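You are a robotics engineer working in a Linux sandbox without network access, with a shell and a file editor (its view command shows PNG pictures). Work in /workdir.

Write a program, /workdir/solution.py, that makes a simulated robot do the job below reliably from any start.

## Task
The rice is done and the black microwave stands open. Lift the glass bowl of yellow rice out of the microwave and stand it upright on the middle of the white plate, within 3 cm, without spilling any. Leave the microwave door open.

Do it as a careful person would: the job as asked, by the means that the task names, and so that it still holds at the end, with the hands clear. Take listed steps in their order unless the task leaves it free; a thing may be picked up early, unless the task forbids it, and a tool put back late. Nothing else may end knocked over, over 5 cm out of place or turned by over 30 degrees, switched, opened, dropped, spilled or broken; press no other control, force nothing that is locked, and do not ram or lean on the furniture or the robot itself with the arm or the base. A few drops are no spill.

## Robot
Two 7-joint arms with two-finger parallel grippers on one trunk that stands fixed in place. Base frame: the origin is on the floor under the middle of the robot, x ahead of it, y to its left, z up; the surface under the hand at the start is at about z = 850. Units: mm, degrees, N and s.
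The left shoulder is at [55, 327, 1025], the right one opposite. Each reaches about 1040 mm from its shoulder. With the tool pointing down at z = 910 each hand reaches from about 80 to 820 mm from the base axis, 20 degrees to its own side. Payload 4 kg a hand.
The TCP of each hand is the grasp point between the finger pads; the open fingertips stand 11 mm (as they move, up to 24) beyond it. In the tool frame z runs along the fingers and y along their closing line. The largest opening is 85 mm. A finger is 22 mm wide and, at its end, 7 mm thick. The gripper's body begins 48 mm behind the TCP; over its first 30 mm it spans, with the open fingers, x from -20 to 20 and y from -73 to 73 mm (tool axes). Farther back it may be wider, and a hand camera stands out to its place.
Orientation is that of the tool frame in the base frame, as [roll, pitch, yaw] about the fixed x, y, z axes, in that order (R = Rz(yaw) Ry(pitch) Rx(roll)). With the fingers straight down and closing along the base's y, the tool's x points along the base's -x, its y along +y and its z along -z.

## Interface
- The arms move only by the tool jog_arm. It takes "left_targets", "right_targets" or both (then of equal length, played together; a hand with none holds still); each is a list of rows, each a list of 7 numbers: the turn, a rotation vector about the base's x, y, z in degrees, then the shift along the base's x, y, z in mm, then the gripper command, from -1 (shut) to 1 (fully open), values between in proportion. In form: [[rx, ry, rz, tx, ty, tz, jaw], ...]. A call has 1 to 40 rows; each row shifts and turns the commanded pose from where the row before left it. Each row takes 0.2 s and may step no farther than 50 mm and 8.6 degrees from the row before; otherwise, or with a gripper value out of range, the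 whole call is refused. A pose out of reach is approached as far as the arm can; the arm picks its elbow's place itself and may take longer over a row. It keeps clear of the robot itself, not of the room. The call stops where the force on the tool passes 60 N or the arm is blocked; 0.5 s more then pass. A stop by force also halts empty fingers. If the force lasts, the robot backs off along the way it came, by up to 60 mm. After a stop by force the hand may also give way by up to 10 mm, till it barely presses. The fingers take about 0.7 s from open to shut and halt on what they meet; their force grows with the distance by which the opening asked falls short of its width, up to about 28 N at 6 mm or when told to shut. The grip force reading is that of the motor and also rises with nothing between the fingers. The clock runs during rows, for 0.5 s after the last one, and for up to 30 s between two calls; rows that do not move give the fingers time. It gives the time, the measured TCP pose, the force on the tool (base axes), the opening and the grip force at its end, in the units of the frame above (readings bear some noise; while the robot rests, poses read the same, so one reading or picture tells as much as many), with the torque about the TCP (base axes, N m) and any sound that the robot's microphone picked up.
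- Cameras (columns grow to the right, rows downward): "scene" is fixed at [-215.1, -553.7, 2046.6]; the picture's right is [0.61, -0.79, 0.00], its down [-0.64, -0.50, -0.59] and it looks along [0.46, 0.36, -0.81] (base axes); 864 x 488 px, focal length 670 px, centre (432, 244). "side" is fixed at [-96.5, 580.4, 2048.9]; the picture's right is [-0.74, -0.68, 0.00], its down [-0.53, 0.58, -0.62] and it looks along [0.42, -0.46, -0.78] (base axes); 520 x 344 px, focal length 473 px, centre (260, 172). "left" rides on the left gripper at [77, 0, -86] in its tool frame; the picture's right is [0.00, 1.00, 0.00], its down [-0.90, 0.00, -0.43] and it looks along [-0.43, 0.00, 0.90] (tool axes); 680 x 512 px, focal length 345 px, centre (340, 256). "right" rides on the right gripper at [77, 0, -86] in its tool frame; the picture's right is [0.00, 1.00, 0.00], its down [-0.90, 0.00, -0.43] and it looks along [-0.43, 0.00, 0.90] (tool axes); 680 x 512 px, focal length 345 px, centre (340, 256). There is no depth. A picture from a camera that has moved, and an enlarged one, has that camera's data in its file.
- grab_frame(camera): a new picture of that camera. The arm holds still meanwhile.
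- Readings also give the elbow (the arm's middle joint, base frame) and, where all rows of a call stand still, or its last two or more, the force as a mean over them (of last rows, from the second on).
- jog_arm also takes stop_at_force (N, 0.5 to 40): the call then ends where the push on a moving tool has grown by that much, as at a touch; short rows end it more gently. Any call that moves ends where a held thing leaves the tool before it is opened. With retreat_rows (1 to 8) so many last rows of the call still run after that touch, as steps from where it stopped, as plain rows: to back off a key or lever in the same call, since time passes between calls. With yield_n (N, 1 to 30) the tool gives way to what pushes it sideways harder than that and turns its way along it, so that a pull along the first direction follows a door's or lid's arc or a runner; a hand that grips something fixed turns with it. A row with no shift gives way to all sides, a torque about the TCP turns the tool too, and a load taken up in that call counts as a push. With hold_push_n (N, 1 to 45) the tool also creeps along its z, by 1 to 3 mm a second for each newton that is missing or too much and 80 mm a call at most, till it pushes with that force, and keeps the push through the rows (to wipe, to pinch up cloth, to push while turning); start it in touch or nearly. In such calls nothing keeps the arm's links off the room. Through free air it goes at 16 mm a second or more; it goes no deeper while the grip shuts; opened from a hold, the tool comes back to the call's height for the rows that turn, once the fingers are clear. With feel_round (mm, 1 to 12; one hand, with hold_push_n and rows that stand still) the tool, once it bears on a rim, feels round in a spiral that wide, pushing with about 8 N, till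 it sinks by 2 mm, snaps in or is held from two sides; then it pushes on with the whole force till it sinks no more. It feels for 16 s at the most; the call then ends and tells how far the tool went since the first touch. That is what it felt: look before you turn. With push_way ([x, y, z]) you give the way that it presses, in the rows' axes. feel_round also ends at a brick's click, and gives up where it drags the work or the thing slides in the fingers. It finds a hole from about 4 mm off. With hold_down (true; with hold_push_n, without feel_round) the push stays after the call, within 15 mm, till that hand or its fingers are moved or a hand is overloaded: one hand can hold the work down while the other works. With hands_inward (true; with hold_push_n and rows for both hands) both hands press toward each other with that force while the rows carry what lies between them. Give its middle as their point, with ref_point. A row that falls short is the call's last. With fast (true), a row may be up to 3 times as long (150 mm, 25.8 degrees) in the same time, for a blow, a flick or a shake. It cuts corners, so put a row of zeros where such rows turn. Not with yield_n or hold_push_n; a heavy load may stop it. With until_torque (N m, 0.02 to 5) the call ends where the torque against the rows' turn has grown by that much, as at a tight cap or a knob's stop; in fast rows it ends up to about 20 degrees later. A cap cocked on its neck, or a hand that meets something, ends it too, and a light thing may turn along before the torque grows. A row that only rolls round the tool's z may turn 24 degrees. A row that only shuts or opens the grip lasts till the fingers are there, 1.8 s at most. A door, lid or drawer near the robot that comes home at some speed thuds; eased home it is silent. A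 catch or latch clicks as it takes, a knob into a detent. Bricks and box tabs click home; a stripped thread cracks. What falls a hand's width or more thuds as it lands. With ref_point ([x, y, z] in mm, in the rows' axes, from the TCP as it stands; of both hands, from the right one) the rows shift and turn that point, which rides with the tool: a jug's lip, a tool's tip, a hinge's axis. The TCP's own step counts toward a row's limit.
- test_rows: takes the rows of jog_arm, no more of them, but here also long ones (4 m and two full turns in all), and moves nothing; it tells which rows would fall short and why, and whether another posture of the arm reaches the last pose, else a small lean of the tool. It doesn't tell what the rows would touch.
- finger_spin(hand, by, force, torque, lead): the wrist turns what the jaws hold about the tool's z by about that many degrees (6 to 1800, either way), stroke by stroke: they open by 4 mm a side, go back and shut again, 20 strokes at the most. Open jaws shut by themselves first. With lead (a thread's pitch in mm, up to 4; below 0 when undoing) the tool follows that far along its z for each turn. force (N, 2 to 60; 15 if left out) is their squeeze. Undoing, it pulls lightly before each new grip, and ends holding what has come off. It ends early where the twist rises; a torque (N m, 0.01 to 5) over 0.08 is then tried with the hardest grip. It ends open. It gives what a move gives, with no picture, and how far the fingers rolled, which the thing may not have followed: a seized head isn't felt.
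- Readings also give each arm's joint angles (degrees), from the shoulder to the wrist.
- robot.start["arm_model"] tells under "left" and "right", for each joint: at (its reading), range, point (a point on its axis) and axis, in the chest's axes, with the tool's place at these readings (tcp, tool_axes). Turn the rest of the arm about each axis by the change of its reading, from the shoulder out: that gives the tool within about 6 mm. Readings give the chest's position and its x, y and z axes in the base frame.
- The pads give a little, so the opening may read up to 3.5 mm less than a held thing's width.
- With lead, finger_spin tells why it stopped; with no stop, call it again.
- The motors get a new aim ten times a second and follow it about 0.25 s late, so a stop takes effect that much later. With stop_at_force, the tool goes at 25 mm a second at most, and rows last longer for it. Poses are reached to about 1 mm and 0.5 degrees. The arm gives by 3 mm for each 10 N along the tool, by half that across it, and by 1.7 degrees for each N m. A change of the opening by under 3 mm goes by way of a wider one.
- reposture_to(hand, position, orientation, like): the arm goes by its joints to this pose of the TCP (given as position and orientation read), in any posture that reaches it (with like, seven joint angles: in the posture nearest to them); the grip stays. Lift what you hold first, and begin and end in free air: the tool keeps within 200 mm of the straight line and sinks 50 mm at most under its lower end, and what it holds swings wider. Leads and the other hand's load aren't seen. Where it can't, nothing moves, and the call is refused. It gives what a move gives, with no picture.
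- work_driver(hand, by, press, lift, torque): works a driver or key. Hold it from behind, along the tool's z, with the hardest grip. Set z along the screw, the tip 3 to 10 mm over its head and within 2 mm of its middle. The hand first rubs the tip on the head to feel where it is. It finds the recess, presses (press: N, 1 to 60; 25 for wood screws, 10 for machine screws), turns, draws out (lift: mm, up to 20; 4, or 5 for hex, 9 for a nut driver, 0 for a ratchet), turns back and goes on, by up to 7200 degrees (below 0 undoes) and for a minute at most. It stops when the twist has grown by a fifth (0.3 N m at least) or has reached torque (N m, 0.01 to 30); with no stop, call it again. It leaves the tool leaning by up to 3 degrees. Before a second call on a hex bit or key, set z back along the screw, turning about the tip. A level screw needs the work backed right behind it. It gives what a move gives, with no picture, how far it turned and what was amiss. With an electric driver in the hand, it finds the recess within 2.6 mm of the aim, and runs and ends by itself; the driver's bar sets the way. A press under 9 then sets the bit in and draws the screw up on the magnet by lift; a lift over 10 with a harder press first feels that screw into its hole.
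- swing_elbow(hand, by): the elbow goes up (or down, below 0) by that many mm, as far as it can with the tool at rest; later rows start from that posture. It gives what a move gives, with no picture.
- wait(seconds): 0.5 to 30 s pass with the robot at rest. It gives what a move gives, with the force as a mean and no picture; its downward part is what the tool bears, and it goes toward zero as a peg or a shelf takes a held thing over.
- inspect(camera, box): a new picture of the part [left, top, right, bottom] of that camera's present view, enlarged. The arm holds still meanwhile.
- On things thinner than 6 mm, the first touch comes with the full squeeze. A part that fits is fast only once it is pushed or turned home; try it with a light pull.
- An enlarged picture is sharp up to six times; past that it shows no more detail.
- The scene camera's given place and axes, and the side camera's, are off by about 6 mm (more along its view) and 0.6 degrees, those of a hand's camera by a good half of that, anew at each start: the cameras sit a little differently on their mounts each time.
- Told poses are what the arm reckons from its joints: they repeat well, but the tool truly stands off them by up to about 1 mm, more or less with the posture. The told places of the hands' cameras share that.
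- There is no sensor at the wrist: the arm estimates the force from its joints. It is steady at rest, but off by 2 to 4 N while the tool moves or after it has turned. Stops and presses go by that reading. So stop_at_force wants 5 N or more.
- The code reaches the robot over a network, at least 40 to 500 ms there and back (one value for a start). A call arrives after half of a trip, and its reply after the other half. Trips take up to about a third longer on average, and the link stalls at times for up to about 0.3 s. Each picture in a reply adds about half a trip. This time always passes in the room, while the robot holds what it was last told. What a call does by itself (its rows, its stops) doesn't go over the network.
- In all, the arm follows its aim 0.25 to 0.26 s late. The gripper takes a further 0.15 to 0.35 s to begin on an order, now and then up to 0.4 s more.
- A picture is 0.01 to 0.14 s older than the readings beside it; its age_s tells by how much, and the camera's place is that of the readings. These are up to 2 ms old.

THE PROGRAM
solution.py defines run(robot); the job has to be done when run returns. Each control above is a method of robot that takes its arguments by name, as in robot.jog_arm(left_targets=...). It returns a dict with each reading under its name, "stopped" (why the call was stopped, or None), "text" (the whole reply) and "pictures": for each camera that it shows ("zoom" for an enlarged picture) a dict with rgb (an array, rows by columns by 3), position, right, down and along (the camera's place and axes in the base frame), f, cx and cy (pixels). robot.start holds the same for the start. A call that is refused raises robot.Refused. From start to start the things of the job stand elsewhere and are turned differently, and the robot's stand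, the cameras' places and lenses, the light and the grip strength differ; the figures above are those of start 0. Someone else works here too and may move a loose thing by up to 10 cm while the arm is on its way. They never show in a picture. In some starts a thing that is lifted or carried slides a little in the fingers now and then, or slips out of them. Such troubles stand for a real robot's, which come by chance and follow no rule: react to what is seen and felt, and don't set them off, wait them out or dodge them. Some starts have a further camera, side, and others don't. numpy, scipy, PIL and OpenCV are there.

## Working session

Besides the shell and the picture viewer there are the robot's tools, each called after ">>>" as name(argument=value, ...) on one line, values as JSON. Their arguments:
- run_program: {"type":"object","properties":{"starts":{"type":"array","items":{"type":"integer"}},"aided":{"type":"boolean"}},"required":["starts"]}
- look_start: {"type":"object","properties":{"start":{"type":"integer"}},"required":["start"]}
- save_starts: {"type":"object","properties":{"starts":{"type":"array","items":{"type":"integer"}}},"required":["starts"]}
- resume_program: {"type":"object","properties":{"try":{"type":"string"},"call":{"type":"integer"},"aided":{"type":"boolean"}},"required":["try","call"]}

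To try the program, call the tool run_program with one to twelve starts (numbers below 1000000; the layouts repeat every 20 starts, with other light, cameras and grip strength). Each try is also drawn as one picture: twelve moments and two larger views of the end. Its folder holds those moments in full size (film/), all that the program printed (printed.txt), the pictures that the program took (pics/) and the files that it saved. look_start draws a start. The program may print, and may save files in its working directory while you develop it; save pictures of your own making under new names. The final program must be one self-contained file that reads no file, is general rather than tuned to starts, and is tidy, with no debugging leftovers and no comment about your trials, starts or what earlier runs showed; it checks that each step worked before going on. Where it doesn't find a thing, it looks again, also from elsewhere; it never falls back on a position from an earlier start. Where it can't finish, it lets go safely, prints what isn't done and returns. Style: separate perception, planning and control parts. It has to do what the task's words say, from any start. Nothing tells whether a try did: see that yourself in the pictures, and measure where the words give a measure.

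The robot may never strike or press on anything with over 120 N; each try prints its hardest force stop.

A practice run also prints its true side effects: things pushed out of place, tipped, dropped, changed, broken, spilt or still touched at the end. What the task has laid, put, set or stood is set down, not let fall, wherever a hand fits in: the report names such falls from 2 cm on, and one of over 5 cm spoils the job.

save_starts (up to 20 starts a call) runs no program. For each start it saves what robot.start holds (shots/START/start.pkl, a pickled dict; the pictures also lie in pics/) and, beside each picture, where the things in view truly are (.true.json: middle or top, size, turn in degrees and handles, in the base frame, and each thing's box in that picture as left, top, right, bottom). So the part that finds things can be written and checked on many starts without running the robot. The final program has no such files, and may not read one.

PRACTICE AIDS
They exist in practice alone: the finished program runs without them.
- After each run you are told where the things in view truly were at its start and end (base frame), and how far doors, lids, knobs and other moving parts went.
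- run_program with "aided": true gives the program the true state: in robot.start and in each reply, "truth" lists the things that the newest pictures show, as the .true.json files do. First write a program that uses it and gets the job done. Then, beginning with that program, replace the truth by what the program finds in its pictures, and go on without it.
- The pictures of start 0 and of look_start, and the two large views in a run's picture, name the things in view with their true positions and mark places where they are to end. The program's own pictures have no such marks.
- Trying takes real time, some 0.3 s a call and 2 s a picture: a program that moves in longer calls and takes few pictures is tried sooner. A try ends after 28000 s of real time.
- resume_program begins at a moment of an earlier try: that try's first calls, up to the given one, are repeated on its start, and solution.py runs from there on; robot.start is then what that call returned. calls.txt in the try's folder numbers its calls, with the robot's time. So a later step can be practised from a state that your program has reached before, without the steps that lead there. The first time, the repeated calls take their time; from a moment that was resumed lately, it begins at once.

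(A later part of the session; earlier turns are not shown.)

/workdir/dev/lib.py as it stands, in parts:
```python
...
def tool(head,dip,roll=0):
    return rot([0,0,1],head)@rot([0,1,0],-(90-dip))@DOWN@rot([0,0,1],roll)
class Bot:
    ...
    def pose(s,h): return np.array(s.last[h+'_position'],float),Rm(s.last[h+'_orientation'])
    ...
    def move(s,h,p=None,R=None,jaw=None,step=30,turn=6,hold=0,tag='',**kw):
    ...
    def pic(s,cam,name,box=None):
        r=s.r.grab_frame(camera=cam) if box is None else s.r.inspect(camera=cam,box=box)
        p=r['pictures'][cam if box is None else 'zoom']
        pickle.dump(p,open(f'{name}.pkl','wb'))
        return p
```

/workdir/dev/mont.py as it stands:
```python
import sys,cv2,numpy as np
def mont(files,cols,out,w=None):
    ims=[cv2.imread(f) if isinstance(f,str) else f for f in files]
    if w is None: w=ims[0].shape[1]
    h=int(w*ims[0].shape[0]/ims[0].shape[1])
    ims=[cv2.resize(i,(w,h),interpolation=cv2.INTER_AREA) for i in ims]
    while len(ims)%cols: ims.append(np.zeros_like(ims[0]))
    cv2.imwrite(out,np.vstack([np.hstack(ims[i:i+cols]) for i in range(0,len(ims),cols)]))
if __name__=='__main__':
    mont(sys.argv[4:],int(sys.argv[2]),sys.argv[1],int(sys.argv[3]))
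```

```bash
cd /workdir; ls . runs runs/* runs/002_start14/pics; cat runs/002_start14/calls.txt | cut -c1-200
```

```text
.:
dev
pics
runs
shots
solution.py
start0

runs:
002_start14

runs/002_start14:
a0.pkl
a1.pkl
a2.pkl
a3.pkl
a3z.pkl
a4.pkl
a5.pkl
calls.txt
film
film.png
pics
printed.txt
r2.pkl
s2.pkl
s3.pkl
s3z.pkl
solution.py

runs/002_start14/pics:
000_left.json
000_left.png
000_right.json
000_right.png
000_scene.json
000_scene.png
000_side.json
000_side.png
002_left.json
002_left.png
004_left.json
004_left.png
007_left.json
007_left.png
008_right.json
008_right.png
009_scene.json
009_scene.png
011_left.json
011_left.png
012_zoom.json
012_zoom.png
013_scene.json
013_scene.png
014_zoom.json
014_zoom.png
017_left.json
017_left.png
020_left.json
020_left.png
1 2.2 s jog_arm
2 2.4 s grab_frame
3 4.4 s jog_arm
4 4.6 s grab_frame
5 6.8 s jog_arm
6 7.0 s grab_frame
7 7.3 s grab_frame
8 7.6 s grab_frame
9 10.0 s jog_arm
10 10.2 s grab_frame
11 10.5 s inspect
12 10.8 s grab_frame
13 11.1 s inspect
14 13.4 s jog_arm
15 14.9 s jog_arm
16 15.1 s grab_frame
17 18.6 s jog_arm
18 18.8 s grab_frame
```

View /workdir/runs/002_start14/film.png

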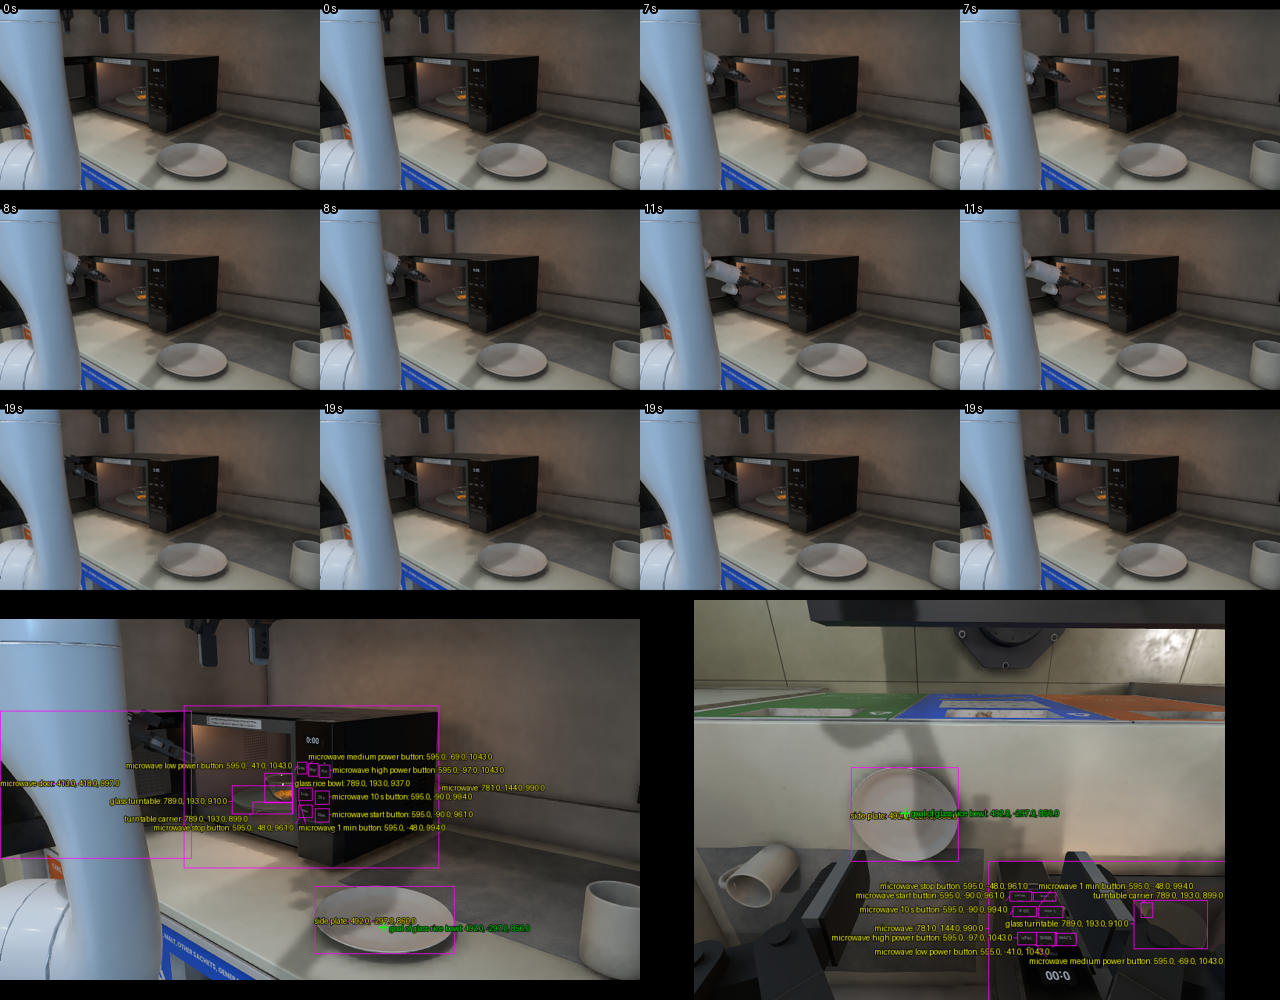

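```bash
cd /workdir; python3 - <<'E'
import cv2,sys
sys.path.insert(0,'dev')
from mont import mont
d='runs/002_start14/pics/'
ims=[cv2.imread(d+f)[::-1,::-1].copy() for f in ['002_left.png','004_left.png','007_left.png','011_left.png','017_left.png','020_left.png']]
mont(ims,3,'dev/m1.png')
z=cv2.imread(d+'012_zoom.png'); print(z.shape); cv2.imwrite('dev/m2.png',z[::-1,::-1])
E
cat runs/002_start14/pics/012_zoom.json
```

```text
(512, 680, 3)
{"position": [527.6, 193.7, 965.9], "right": [0.0023, 1.0, 0.0028], "down": [-0.0175, -0.0028, 0.9999], "along": [0.9999, -0.0024, 0.0175], "f": 977.4, "cx": 340.0, "cy": 244.7, "age_s": 0.03}
```

View /workdir/dev/m1.png

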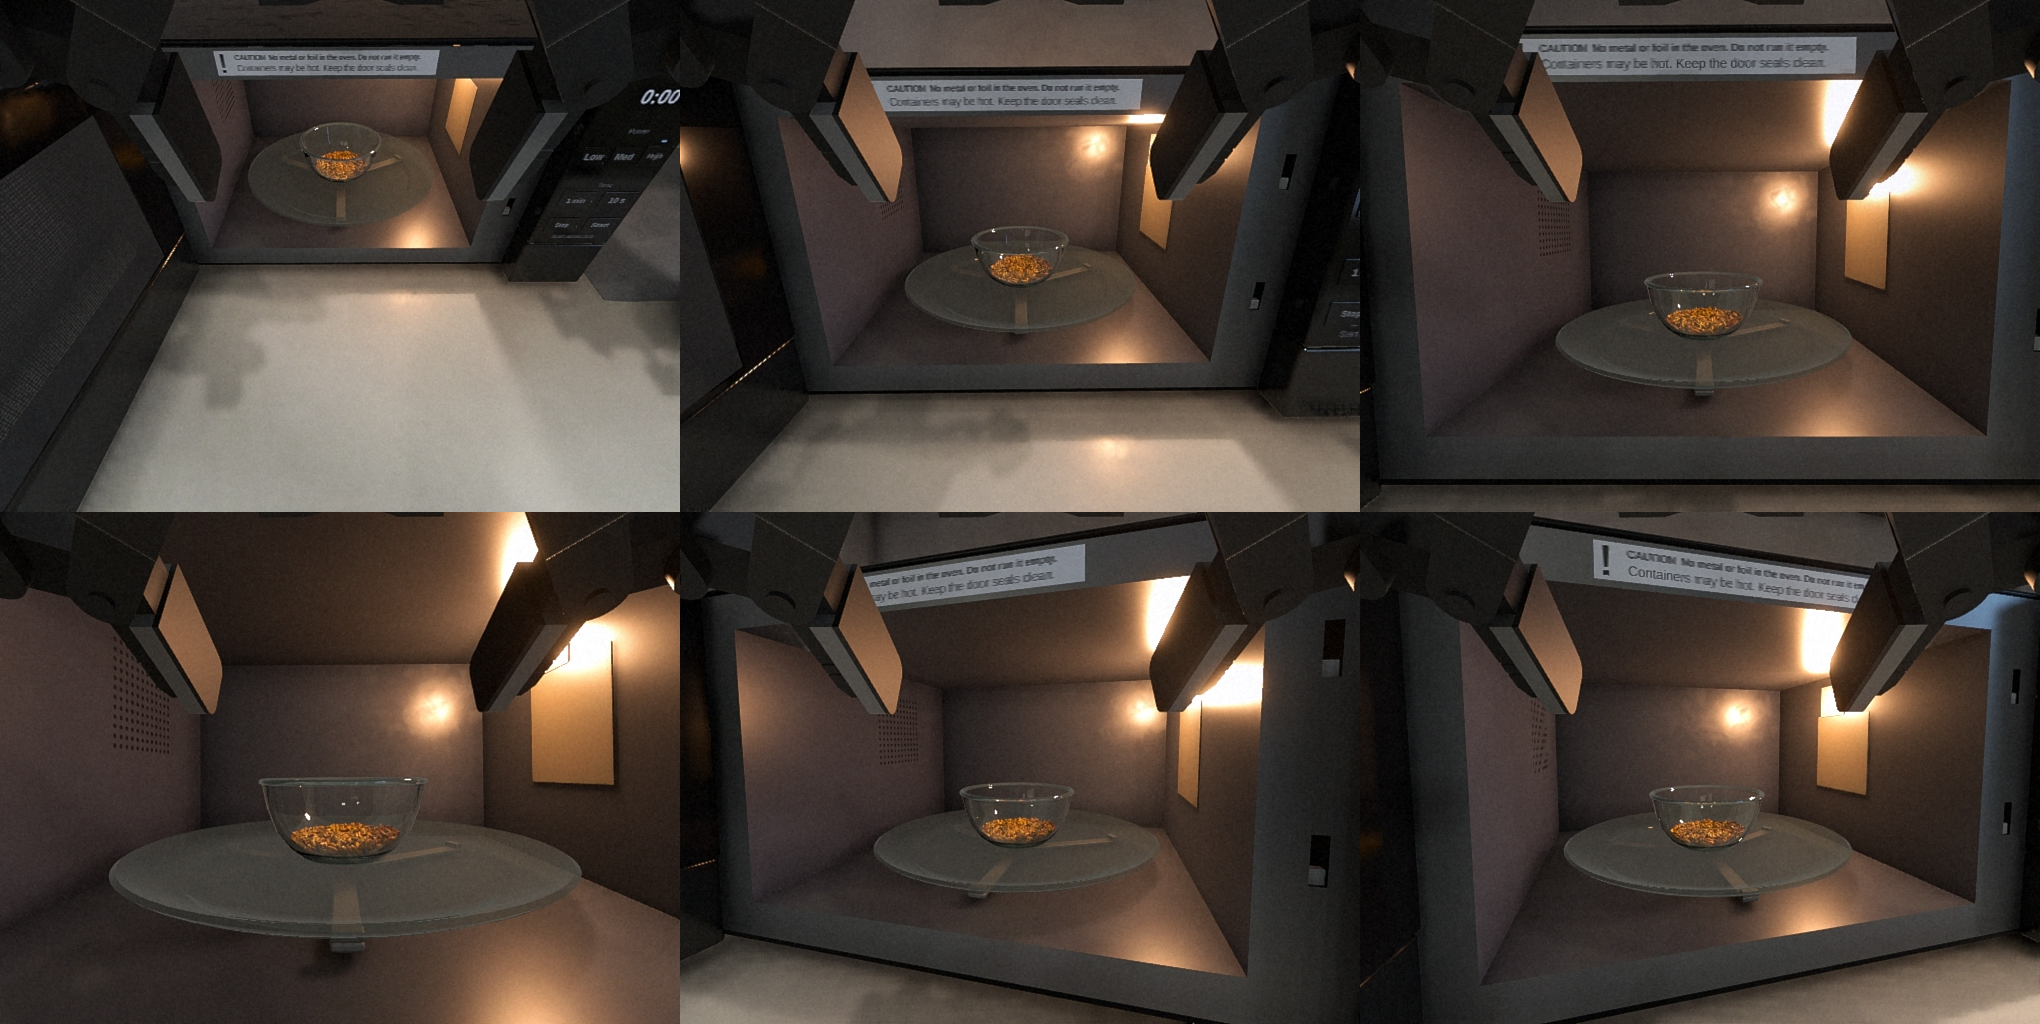

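View /workdir/dev/m2.png

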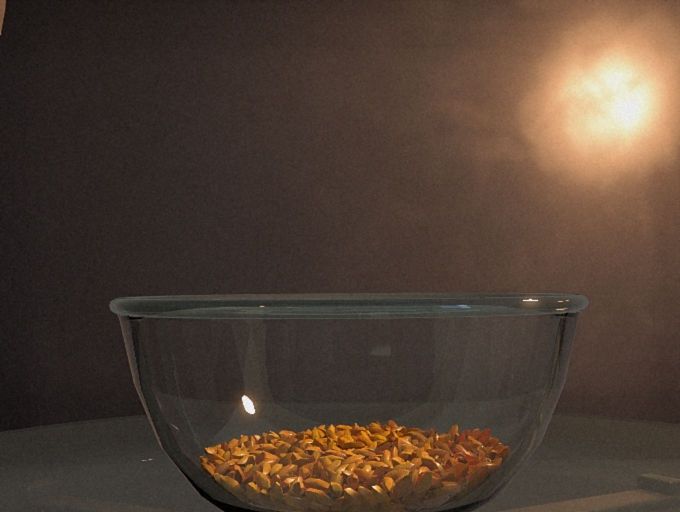

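View /workdir/runs/002_start14/pics/014_zoom.png

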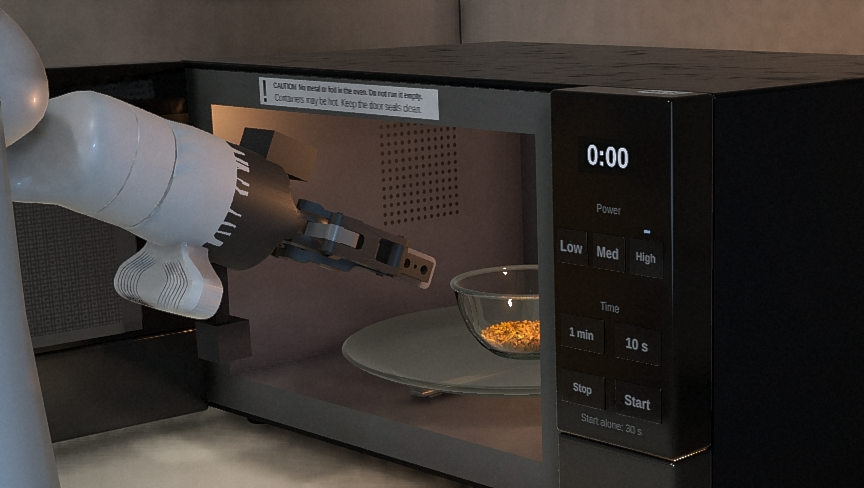

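```bash
cd /workdir; cat > dev/cam.py <<'E'
import numpy as np, pickle, json, cv2
def load(f):
    if f.endswith('.pkl'): return pickle.load(open(f,'rb'))
    p=json.load(open(f[:-4]+'.json')); p={k:(np.array(v) if isinstance(v,list) else v) for k,v in p.items()}
    p['rgb']=cv2.imread(f)[:,:,::-1].copy(); return p
def proj(p,X):
    d=np.asarray(X,float)-p['position']; z=d@p['along']
    return np.stack([p['cx']+p['f']*(d@p['right'])/z,p['cy']+p['f']*(d@p['down'])/z],-1)
def ray(p,u,v):
    d=p['along']+p['right']*(u-p['cx'])/p['f']+p['down']*(v-p['cy'])/p['f']; return d/np.linalg.norm(d)
def tri(obs):
    A=np.zeros((3,3)); b=np.zeros(3)
    for p,u,v in obs:
        d=ray(p,u,v); M=np.eye(3)-np.outer(d,d); A+=M; b+=M@p['position']
    X=np.linalg.solve(A,b); return X,[np.round(proj(p,X)-[u,v],1) for p,u,v in obs]
def hit(p,u,v,axis,val):
    d=ray(p,u,v); return p['position']+d*(val-p['position'][axis])/d[axis]
E
python3 - <<'E'
import sys; sys.path.insert(0,'dev')
from cam import *
np.set_printoptions(precision=1,suppress=True)
P=[load(f'runs/002_start14/a{i}.pkl') for i in range(6)]
for p in P: print(p['position'],p['along'].round(3))
def o(i,X,Y):
    x=X-680*(i%3); y=Y-512*(i//3); return (P[i],680-x-.5,512-y-.5)
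for n,obs in {
 'front bottom right':[o(0,473,246),o(1,1210,362),o(2,1987,435),o(4,1246,976),o(5,1975,903)],
 'front bottom left':[o(0,212,248),o(1,834,364),o(2,1428,436),o(4,751,903),o(5,1481,984)],
 'front top left':[o(1,778,116),o(2,1400,84),o(4,735,629)],
 'front top right':[o(0,503,79),o(2,2011,80),o(5,1991,628)],
 'back top left':[o(1,912,127),o(2,1588,171),o(4,943,686),o(5,1556,683)],
 'back top right':[o(1,1125,125),o(2,1816,171),o(5,1780,690)],
 'rim left':[o(0,300,141),o(1,971,241),o(2,1644,279),o(3,259,781)],
 'rim right':[o(0,381,141),o(1,1069,241),o(2,1763,279),o(3,428,781)],
 'panel bottom left':[o(0,505,280),o(1,1280,416)],
 'face bottom left':[o(0,198,264),o(1,808,392),o(2,1380,483)],
}.items(): print(n,*tri(obs))
z=load('runs/002_start14/a3z.pkl')
for X,Y in [(109,306),(120,318),(125,345),(135,385),(150,425),(170,462),(200,492),(225,510),(589,302),(578,315),(568,370),(550,425),(525,468),(490,503),(200,455),(510,450)]:
    d=ray(z,680-X-.5,512-Y-.5); c=np.array([789,193,0.])
    t=((c-z['position'])[:2]@d[:2])/(d[:2]@d[:2]); q=z['position']+t*d; print(X,Y,q,np.linalg.norm((q-c)[:2]).round(1))
E
```

```text
[ 297.5  192.6 1204.9] [ 0.7 -0.  -0.7]
[ 364.4  193.2 1085.4] [ 0.9 -0.  -0.3]
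[ 426.2  192.9 1017.1] [ 1.   0.  -0.1]
[527.6 193.7 965.9] [ 1. -0.  0.]
[ 428.9   90.6 1015.6] [ 1.   0.3 -0.1]
[ 431.1  295.8 1016.4] [ 1.  -0.3 -0.1]
front bottom right [628.3  17.9 891.1] [array([ 1.4, -2. ]), array([-0.9,  0.5]), array([0.9, 1.1]), array([-3.5, -0.2]), array([2. , 1.8])]
front bottom left [628.2 361.1 889. ] [array([-0.3, -1.1]), array([ 1. , -1.5]), array([0.9, 1.1]), array([-2.8,  2.1]), array([-0.1,  0.8])]
front top left [ 629.4  363.9 1098.3] [array([ 0.9, -1.2]), array([-0.4,  0.9]), array([-0.8,  0.3])]
front top right [ 614.    41.4 1096.2] [array([-9.6, -9.8]), array([19.7,  4.7]), array([4.1, 2.7])]
back top left [ 945.6  359.1 1099.3] [array([-0. ,  0.3]), array([-0.7,  0. ]), array([ 0.3, -2.4]), array([0.3, 2.6])]
back top right [ 937.8   24.8 1099.4] [array([-0.3, -1.1]), array([-0.3,  0.7]), array([0.6, 0.4])]
rim left [786.9 252.8 960.8] [array([ 0.5, -0.8]), array([-0. ,  1.6]), array([ 0.1, -1.2]), array([-1.1,  0.4])]
rim right [785.9 128.1 960.9] [array([-1.4, -1.1]), array([0.1, 1.8]), array([ 0.8, -1.5]), array([1.7, 1. ])]
panel bottom left [590.9 -22.5 866.9] [array([-0.7, -1.4]), array([1.9, 2.4])]
face bottom left [624.5 387.2 862.4] [array([ 0.4, -0.9]), array([ 0.2, -0.4]), array([-2.7,  3.1])]
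109 306 [775.4 251.5 960.5] 60.1
120 318 [776.6 249.  957.4] 57.3
125 345 [777.1 247.8 950.5] 56.1
135 385 [778.2 245.5 940.2] 53.6
150 425 [779.6 241.9 929.8] 49.8
170 462 [781.5 237.1 919.9] 44.7
200 492 [783.9 229.7 911.7] 37.0
225 510 [785.5 223.3 906.6] 30.5
589 302 [772.9 130.5 961.2] 64.5
578 315 [774.2 133.  957.9] 61.8
568 370 [775.4 135.3 943.9] 59.3
550 425 [777.4 139.5 929.8] 54.7
525 468 [779.9 145.5 918.4] 48.4
490 503 [783.  154.1 908.8] 39.4
200 455 [783.9 229.7 921.3] 37.0
510 450 [781.3 149.1 922.8] 44.6
```

```bash
cd /workdir; cat dev/lib.py > solution.py; cat >> solution.py <<'E'
def proj(p,X):
    d=np.asarray(X,float)-p['position']; z=d@p['along']
    return np.stack([p['cx']+p['f']*(d@p['right'])/z,p['cy']+p['f']*(d@p['down'])/z],-1)
def run(robot):
    b=Bot(robot)
    b.move('right',[330,-330,1150],tool(0,90))
    b.move('right',[400,-130,1100],tool(60,60))
    b.move('right',[400,-100,1100],tool(90,25.5))
    poses={}
    for name,head,jaw in [('a',0,1),('b',0,-1),('c',-90,-1),('d',-90,-0.2),('e',-90,1)]:
        b.move('left',[400,150,960],tool(head,90),jaw=jaw,hold=5)
        poses[name]=b.pose('left')+(b.last['left_finger_gap'],)
        p=b.pic('right',name)
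        u,v=proj(p,b.pose('left')[0]+[0,0,20])
        b.pic('right',name+'z',[int(u-100),int(v-75),int(u+100),int(v+75)])
        u,v=proj(p,b.pose('left')[0]+[0,0,130])
        b.pic('right',name+'y',[int(u-160),int(v-120),int(u+160),int(v+120)])
    pickle.dump(poses,open('poses.pkl','wb'))
E
```

```text
(no output)
```

>>> run_program(starts=[14], aided=true)

```text
start 14: the program ran to its end; ended at 25 s after 23 calls; force stops 0; side effects: none; picture: runs/003_start14/film.png
truly, at the start (base frame, mm): glass rice bowl middle [789.0, 193.0, 937.0], turned -90.0 degrees; side plate top [492.0, -297.0, 856.0], turned 95.0 degrees; microwave high power button middle [595.0, -97.0, 1043.0], slid to -0.0 (shut 0.0, open 1.0); microwave medium power button middle [595.0, -69.0, 1043.0], slid to -0.0 (shut 0.0, open 1.0); microwave low power button middle [595.0, -41.0, 1043.0], slid to -0.0 (shut 0.0, open 1.0); microwave 10 s button middle [595.0, -90.0, 994.0], slid to -0.0 (shut 0.0, open 1.0); microwave door middle [413.0, 418.0, 997.0], turned to 95.0 degrees (shut 0.0, open 100.0); microwave 1 min button middle [595.0, -48.0, 994.0], slid to -0.0 (shut 0.0, open 1.0); microwave start button middle [595.0, -90.0, 961.0], slid to -0.0 (shut 0.0, open 1.0); microwave stop button middle [595.0, -48.0, 961.0], slid to -0.0 (shut 0.0, open 1.0); side plate middle [492.0, -297.0, 860.0], turned 95.0 degrees
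truly, at the end (base frame, mm): glass rice bowl middle [789.0, 193.0, 937.0], turned -90.0 degrees; side plate top [492.0, -297.0, 856.0], turned 95.0 degrees; microwave high power button middle [595.0, -97.0, 1043.0], slid to -0.0 (shut 0.0, open 1.0); microwave medium power button middle [595.0, -69.0, 1043.0], slid to -0.0 (shut 0.0, open 1.0); microwave low power button middle [595.0, -41.0, 1043.0], slid to -0.0 (shut 0.0, open 1.0); microwave 10 s button middle [595.0, -90.0, 994.0], slid to -0.0 (shut 0.0, open 1.0); microwave 1 min button middle [595.0, -48.0, 994.0], slid to -0.0 (shut 0.0, open 1.0); microwave start button middle [595.0, -90.0, 961.0], slid to -0.0 (shut 0.0, open 1.0); microwave stop button middle [595.0, -48.0, 961.0], slid to -0.0 (shut 0.0, open 1.0); microwave door middle [416.0, 436.0, 997.0], turned to 100.0 degrees (shut 0.0, open 100.0); side plate middle [492.0, -297.0, 860.0], turned 95.0 degrees; glass turntable middle [789.0, 193.0, 910.0], turned -90.0 degrees; turntable carrier middle [789.0, 193.0, 899.0], turned to -0.0 degrees (shut 0.0, open 90.0); microwave middle [781.0, 144.0, 990.0], turned -90.0 degrees; torn sachet corner middle [338.0, -135.0, 639.0], turned -86.0 degrees
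truly, parts that move: microwave high power button slides from 0 (shut) to 1 (open) mm: -0 at the start, -0 to -0 on the way, -0 at the end; microwave medium power button slides from 0 (shut) to 1 (open) mm: -0 at the start, -0 to -0 on the way, -0 at the end; microwave low power button slides from 0 (shut) to 1 (open) mm: -0 at the start, -0 to -0 on the way, -0 at the end; microwave 10 s button slides from 0 (shut) to 1 (open) mm: -0 at the start, -0 to -0 on the way, -0 at the end; microwave door turns from 0 (shut) to 100 (open) degrees: 95 at the start, 95 to 100 on the way, 100 at the end; microwave 1 min button slides from 0 (shut) to 1 (open) mm: -0 at the start, -0 to -0 on the way, -0 at the end; microwave start button slides from 0 (shut) to 1 (open) mm: -0 at the start, -0 to -0 on the way, -0 at the end; microwave stop button slides from 0 (shut) to 1 (open) mm: -0 at the start, -0 to -0 on the way, -0 at the end
 right t 2.0 [330.5, -330.4, 1149.5] [179.8, 0.0, 179.9] F [-1.3, 2.2, 0.6] T [-0.5, -0.22, -0.05] gap 85.1 0.1 q [31.2, -7.6, 26.8, 93.8, 3.2, 93.0, 175.5] el [17.8, -362.2, 1442.1]  
 right t 5.0 [400.3, -129.2, 1100.7] [-179.9, 29.9, -119.7] F [-0.6, 2.8, 1.7] T [-0.54, -0.26, -0.18] gap 85.1 0.1 q [119.1, -38.0, 60.5, 109.8, 34.7, 61.3, 175.6] el [191.0, -548.1, 1359.9]  
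 right t 7.3 [400.0, -101.0, 1099.5] [-180.0, 64.7, -90.1] F [-2.1, 4.2, 2.2] T [-0.86, -0.56, -0.43] gap 85.1 0.1 q [151.1, -100.1, 25.1, 116.5, 68.4, 86.8, 175.5] el [426.0, -524.9, 954.1]  
 left t 11.0 [400.1, 149.6, 960.4] [180.0, 0.0, -180.0] F [0.5, -0.2, -1.3] T [-0.23, 0.02, 0.04] gap 85.1 0.0 q [26.8, 15.8, -1.2, 104.8, 0.4, 59.4, 151.9] el [164.8, 283.1, 1430.0]  
 left t 14.6 [399.4, 150.3, 959.7] [180.0, -0.1, -180.0] F [0.4, -1.1, -0.6] T [-0.07, 0.0, -0.04] gap 0.0 18.5 q [26.8, 15.8, -1.2, 104.9, 0.4, 59.4, 151.9] el [164.8, 283.1, 1430.0]  
 left t 19.1 [400.6, 151.4, 961.4] [179.7, 0.2, 110.9] F [1.3, -1.4, -1.0] T [-0.35, 0.53, 0.05] gap 0.0 18.0 q [-22.4, 42.9, -85.2, 103.4, 44.4, 76.8, 175.6] el [316.2, 448.0, 1336.9] STOP stopped in row 14 (left hand): the arm was blocked; the commanded pose is now the measured one
 left t 21.3 [400.3, 151.0, 962.4] [179.5, 0.3, 101.4] F [0.4, -0.9, 0.9] T [-0.33, 0.5, 0.23] gap 33.9 0.0 q [-21.8, 52.9, -96.5, 103.6, 53.0, 86.6, 175.6] el [362.9, 465.0, 1283.9] STOP stopped in row 4 (left hand): the arm was blocked (upper arm on something outside); the commanded pose is now the measured one
 left t 24.1 [401.4, 149.2, 979.3] [177.9, 0.0, 100.4] F [0.9, -1.5, -1.4] T [-0.35, 0.64, 0.18] gap 84.8 0.0 q [-21.2, 52.2, -98.9, 102.4, 53.4, 89.4, 175.6] el [362.1, 461.1, 1287.1] STOP stopped in row 2 (left hand): the arm was blocked (upper arm on something outside); the commanded pose is now the measured one
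```

```bash
cd /workdir; cat > dev/grid.py <<'E'
import sys; sys.path.insert(0,'dev')
from cam import *
from mont import mont
d='runs/003_start14/'
poses=pickle.load(open(d+'poses.pkl','rb'))
def ortho(name,pose,ax,off=0,zr=(-260,40),xr=(-120,120),s=3):
    p=load(d+name+'.pkl'); P,R,_=poses[pose]
    X,Z=np.meshgrid(np.arange(xr[0],xr[1],1/s),np.arange(zr[0],zr[1],1/s))
    W=P+X[...,None]*R[:,ax]+Z[...,None]*R[:,2]+off*R[:,1-ax]
    uv=proj(p,W).astype(np.float32)
    im=cv2.remap(p['rgb'][:,:,::-1].copy(),uv[...,0]-.5,uv[...,1]-.5,cv2.INTER_CUBIC)
    im=(255*(im/255.)**0.55).astype(np.uint8)
    for x in range(xr[0],xr[1],20):
        cv2.line(im,(int((x-xr[0])*s),0),(int((x-xr[0])*s),9999),(0,255,255),1); cv2.putText(im,str(x),(int((x-xr[0])*s)+2,12),0,.4,(0,0,255))
    for z in range(zr[0],zr[1],20):
        cv2.line(im,(0,int((z-zr[0])*s)),(9999,int((z-zr[0])*s)),(0,255,255),1); cv2.putText(im,str(z),(2,int((z-zr[0])*s)-2),0,.4,(0,0,255))
    return im
if __name__=='__main__':
    cv2.imwrite('dev/m1.png',np.hstack([ortho('b','b',0,s=4),ortho('by','b',0,s=4)]))
    cv2.imwrite('dev/m2.png',np.hstack([ortho('c','c',1,s=2.5),ortho('d','d',1,s=2.5),ortho('e','e',1,s=2.5)]))
E
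python3 dev/grid.py
```

```text
(no output)
```

View /workdir/dev/m1.png

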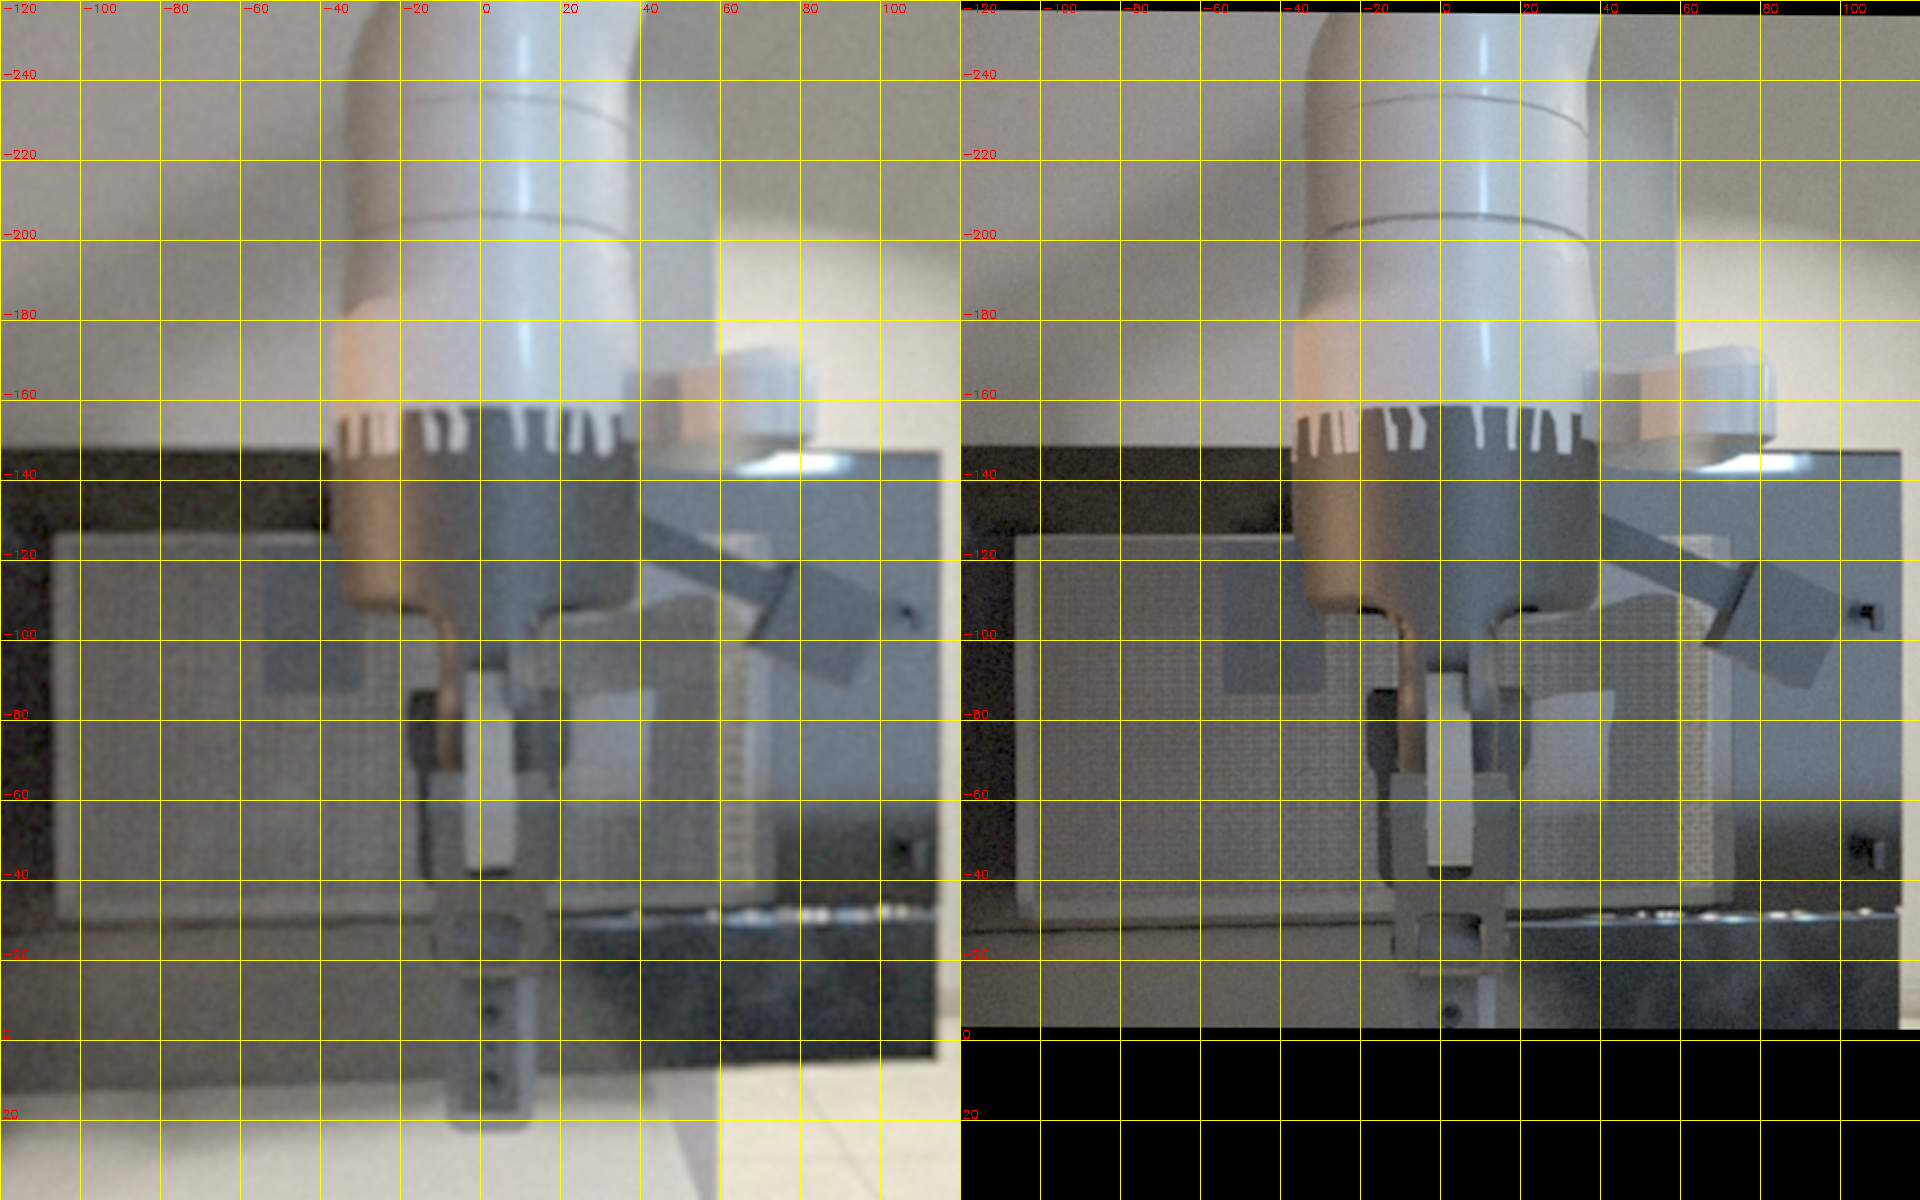

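View /workdir/dev/m2.png

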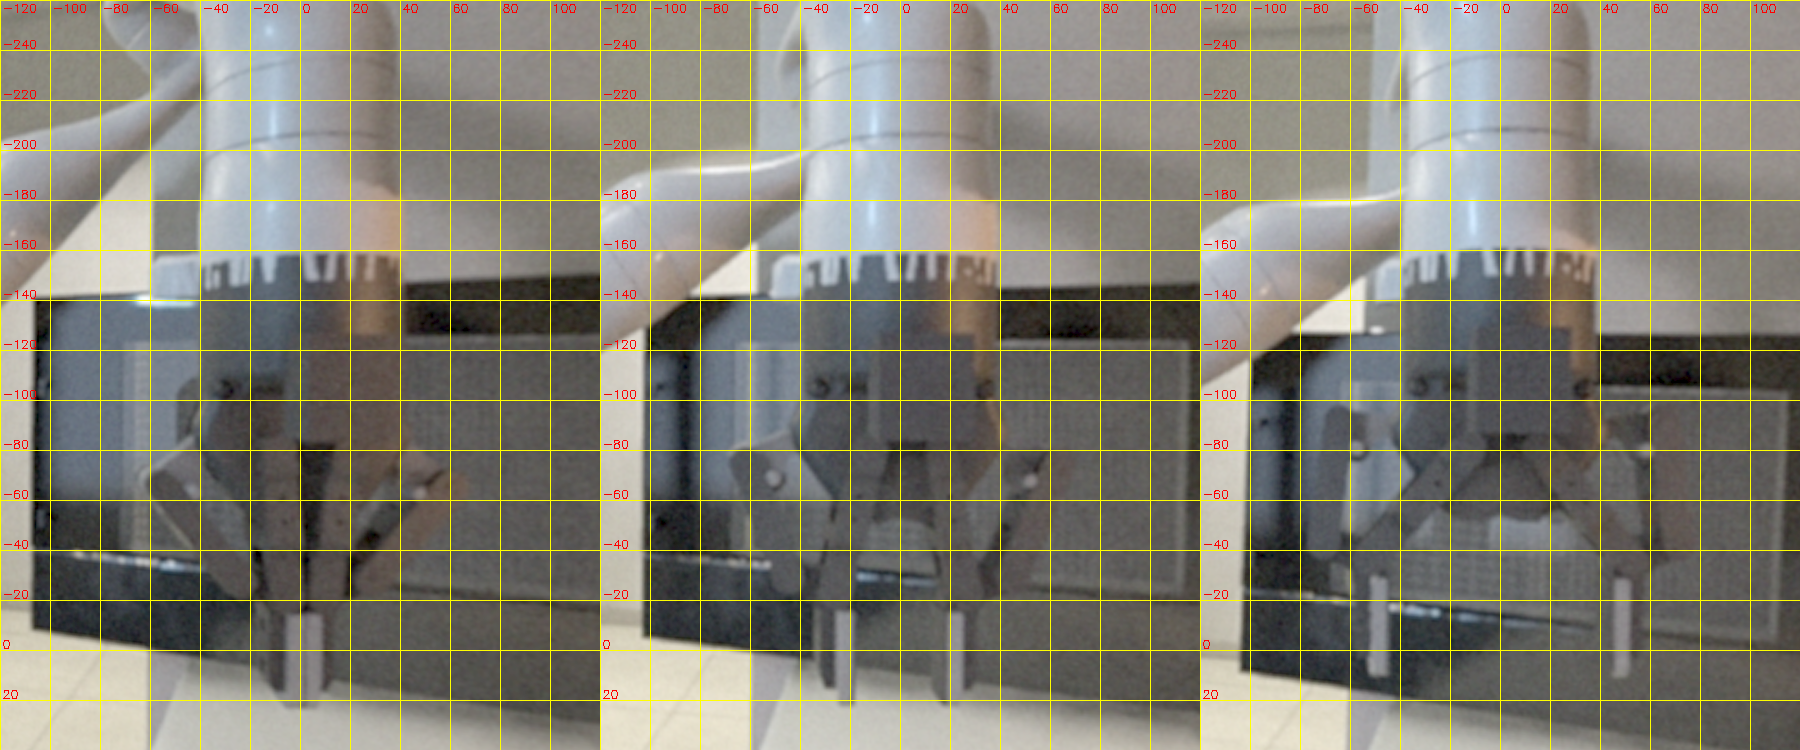

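```bash
cd /workdir; python3 - <<'E'
import sys; sys.path.insert(0,'dev')
from cam import *
from mont import mont
def g(f,s=1):
    im=cv2.imread(f); im=(255*(im/255.)**0.7).astype(np.uint8)
    im=cv2.resize(im,None,fx=s,fy=s,interpolation=cv2.INTER_CUBIC); 
    o=np.zeros((700,1000,3),np.uint8); o[:im.shape[0],:im.shape[1]]=im[:700,:1000]; return o
ims=[g('shots/16/pics/000_scene.png'),g('shots/19/pics/000_scene.png'),g('shots/6/pics/000_scene.png'),g('shots/17/pics/000_scene.png')]
ims=[i[:500] for i in ims]
ims+=[g('shots/11/pics/000_left.png')[:500],g('shots/5/pics/000_scene.png')[:500]]
mont(ims,2,'dev/m1.png')
E
```

```text
(no output)
```

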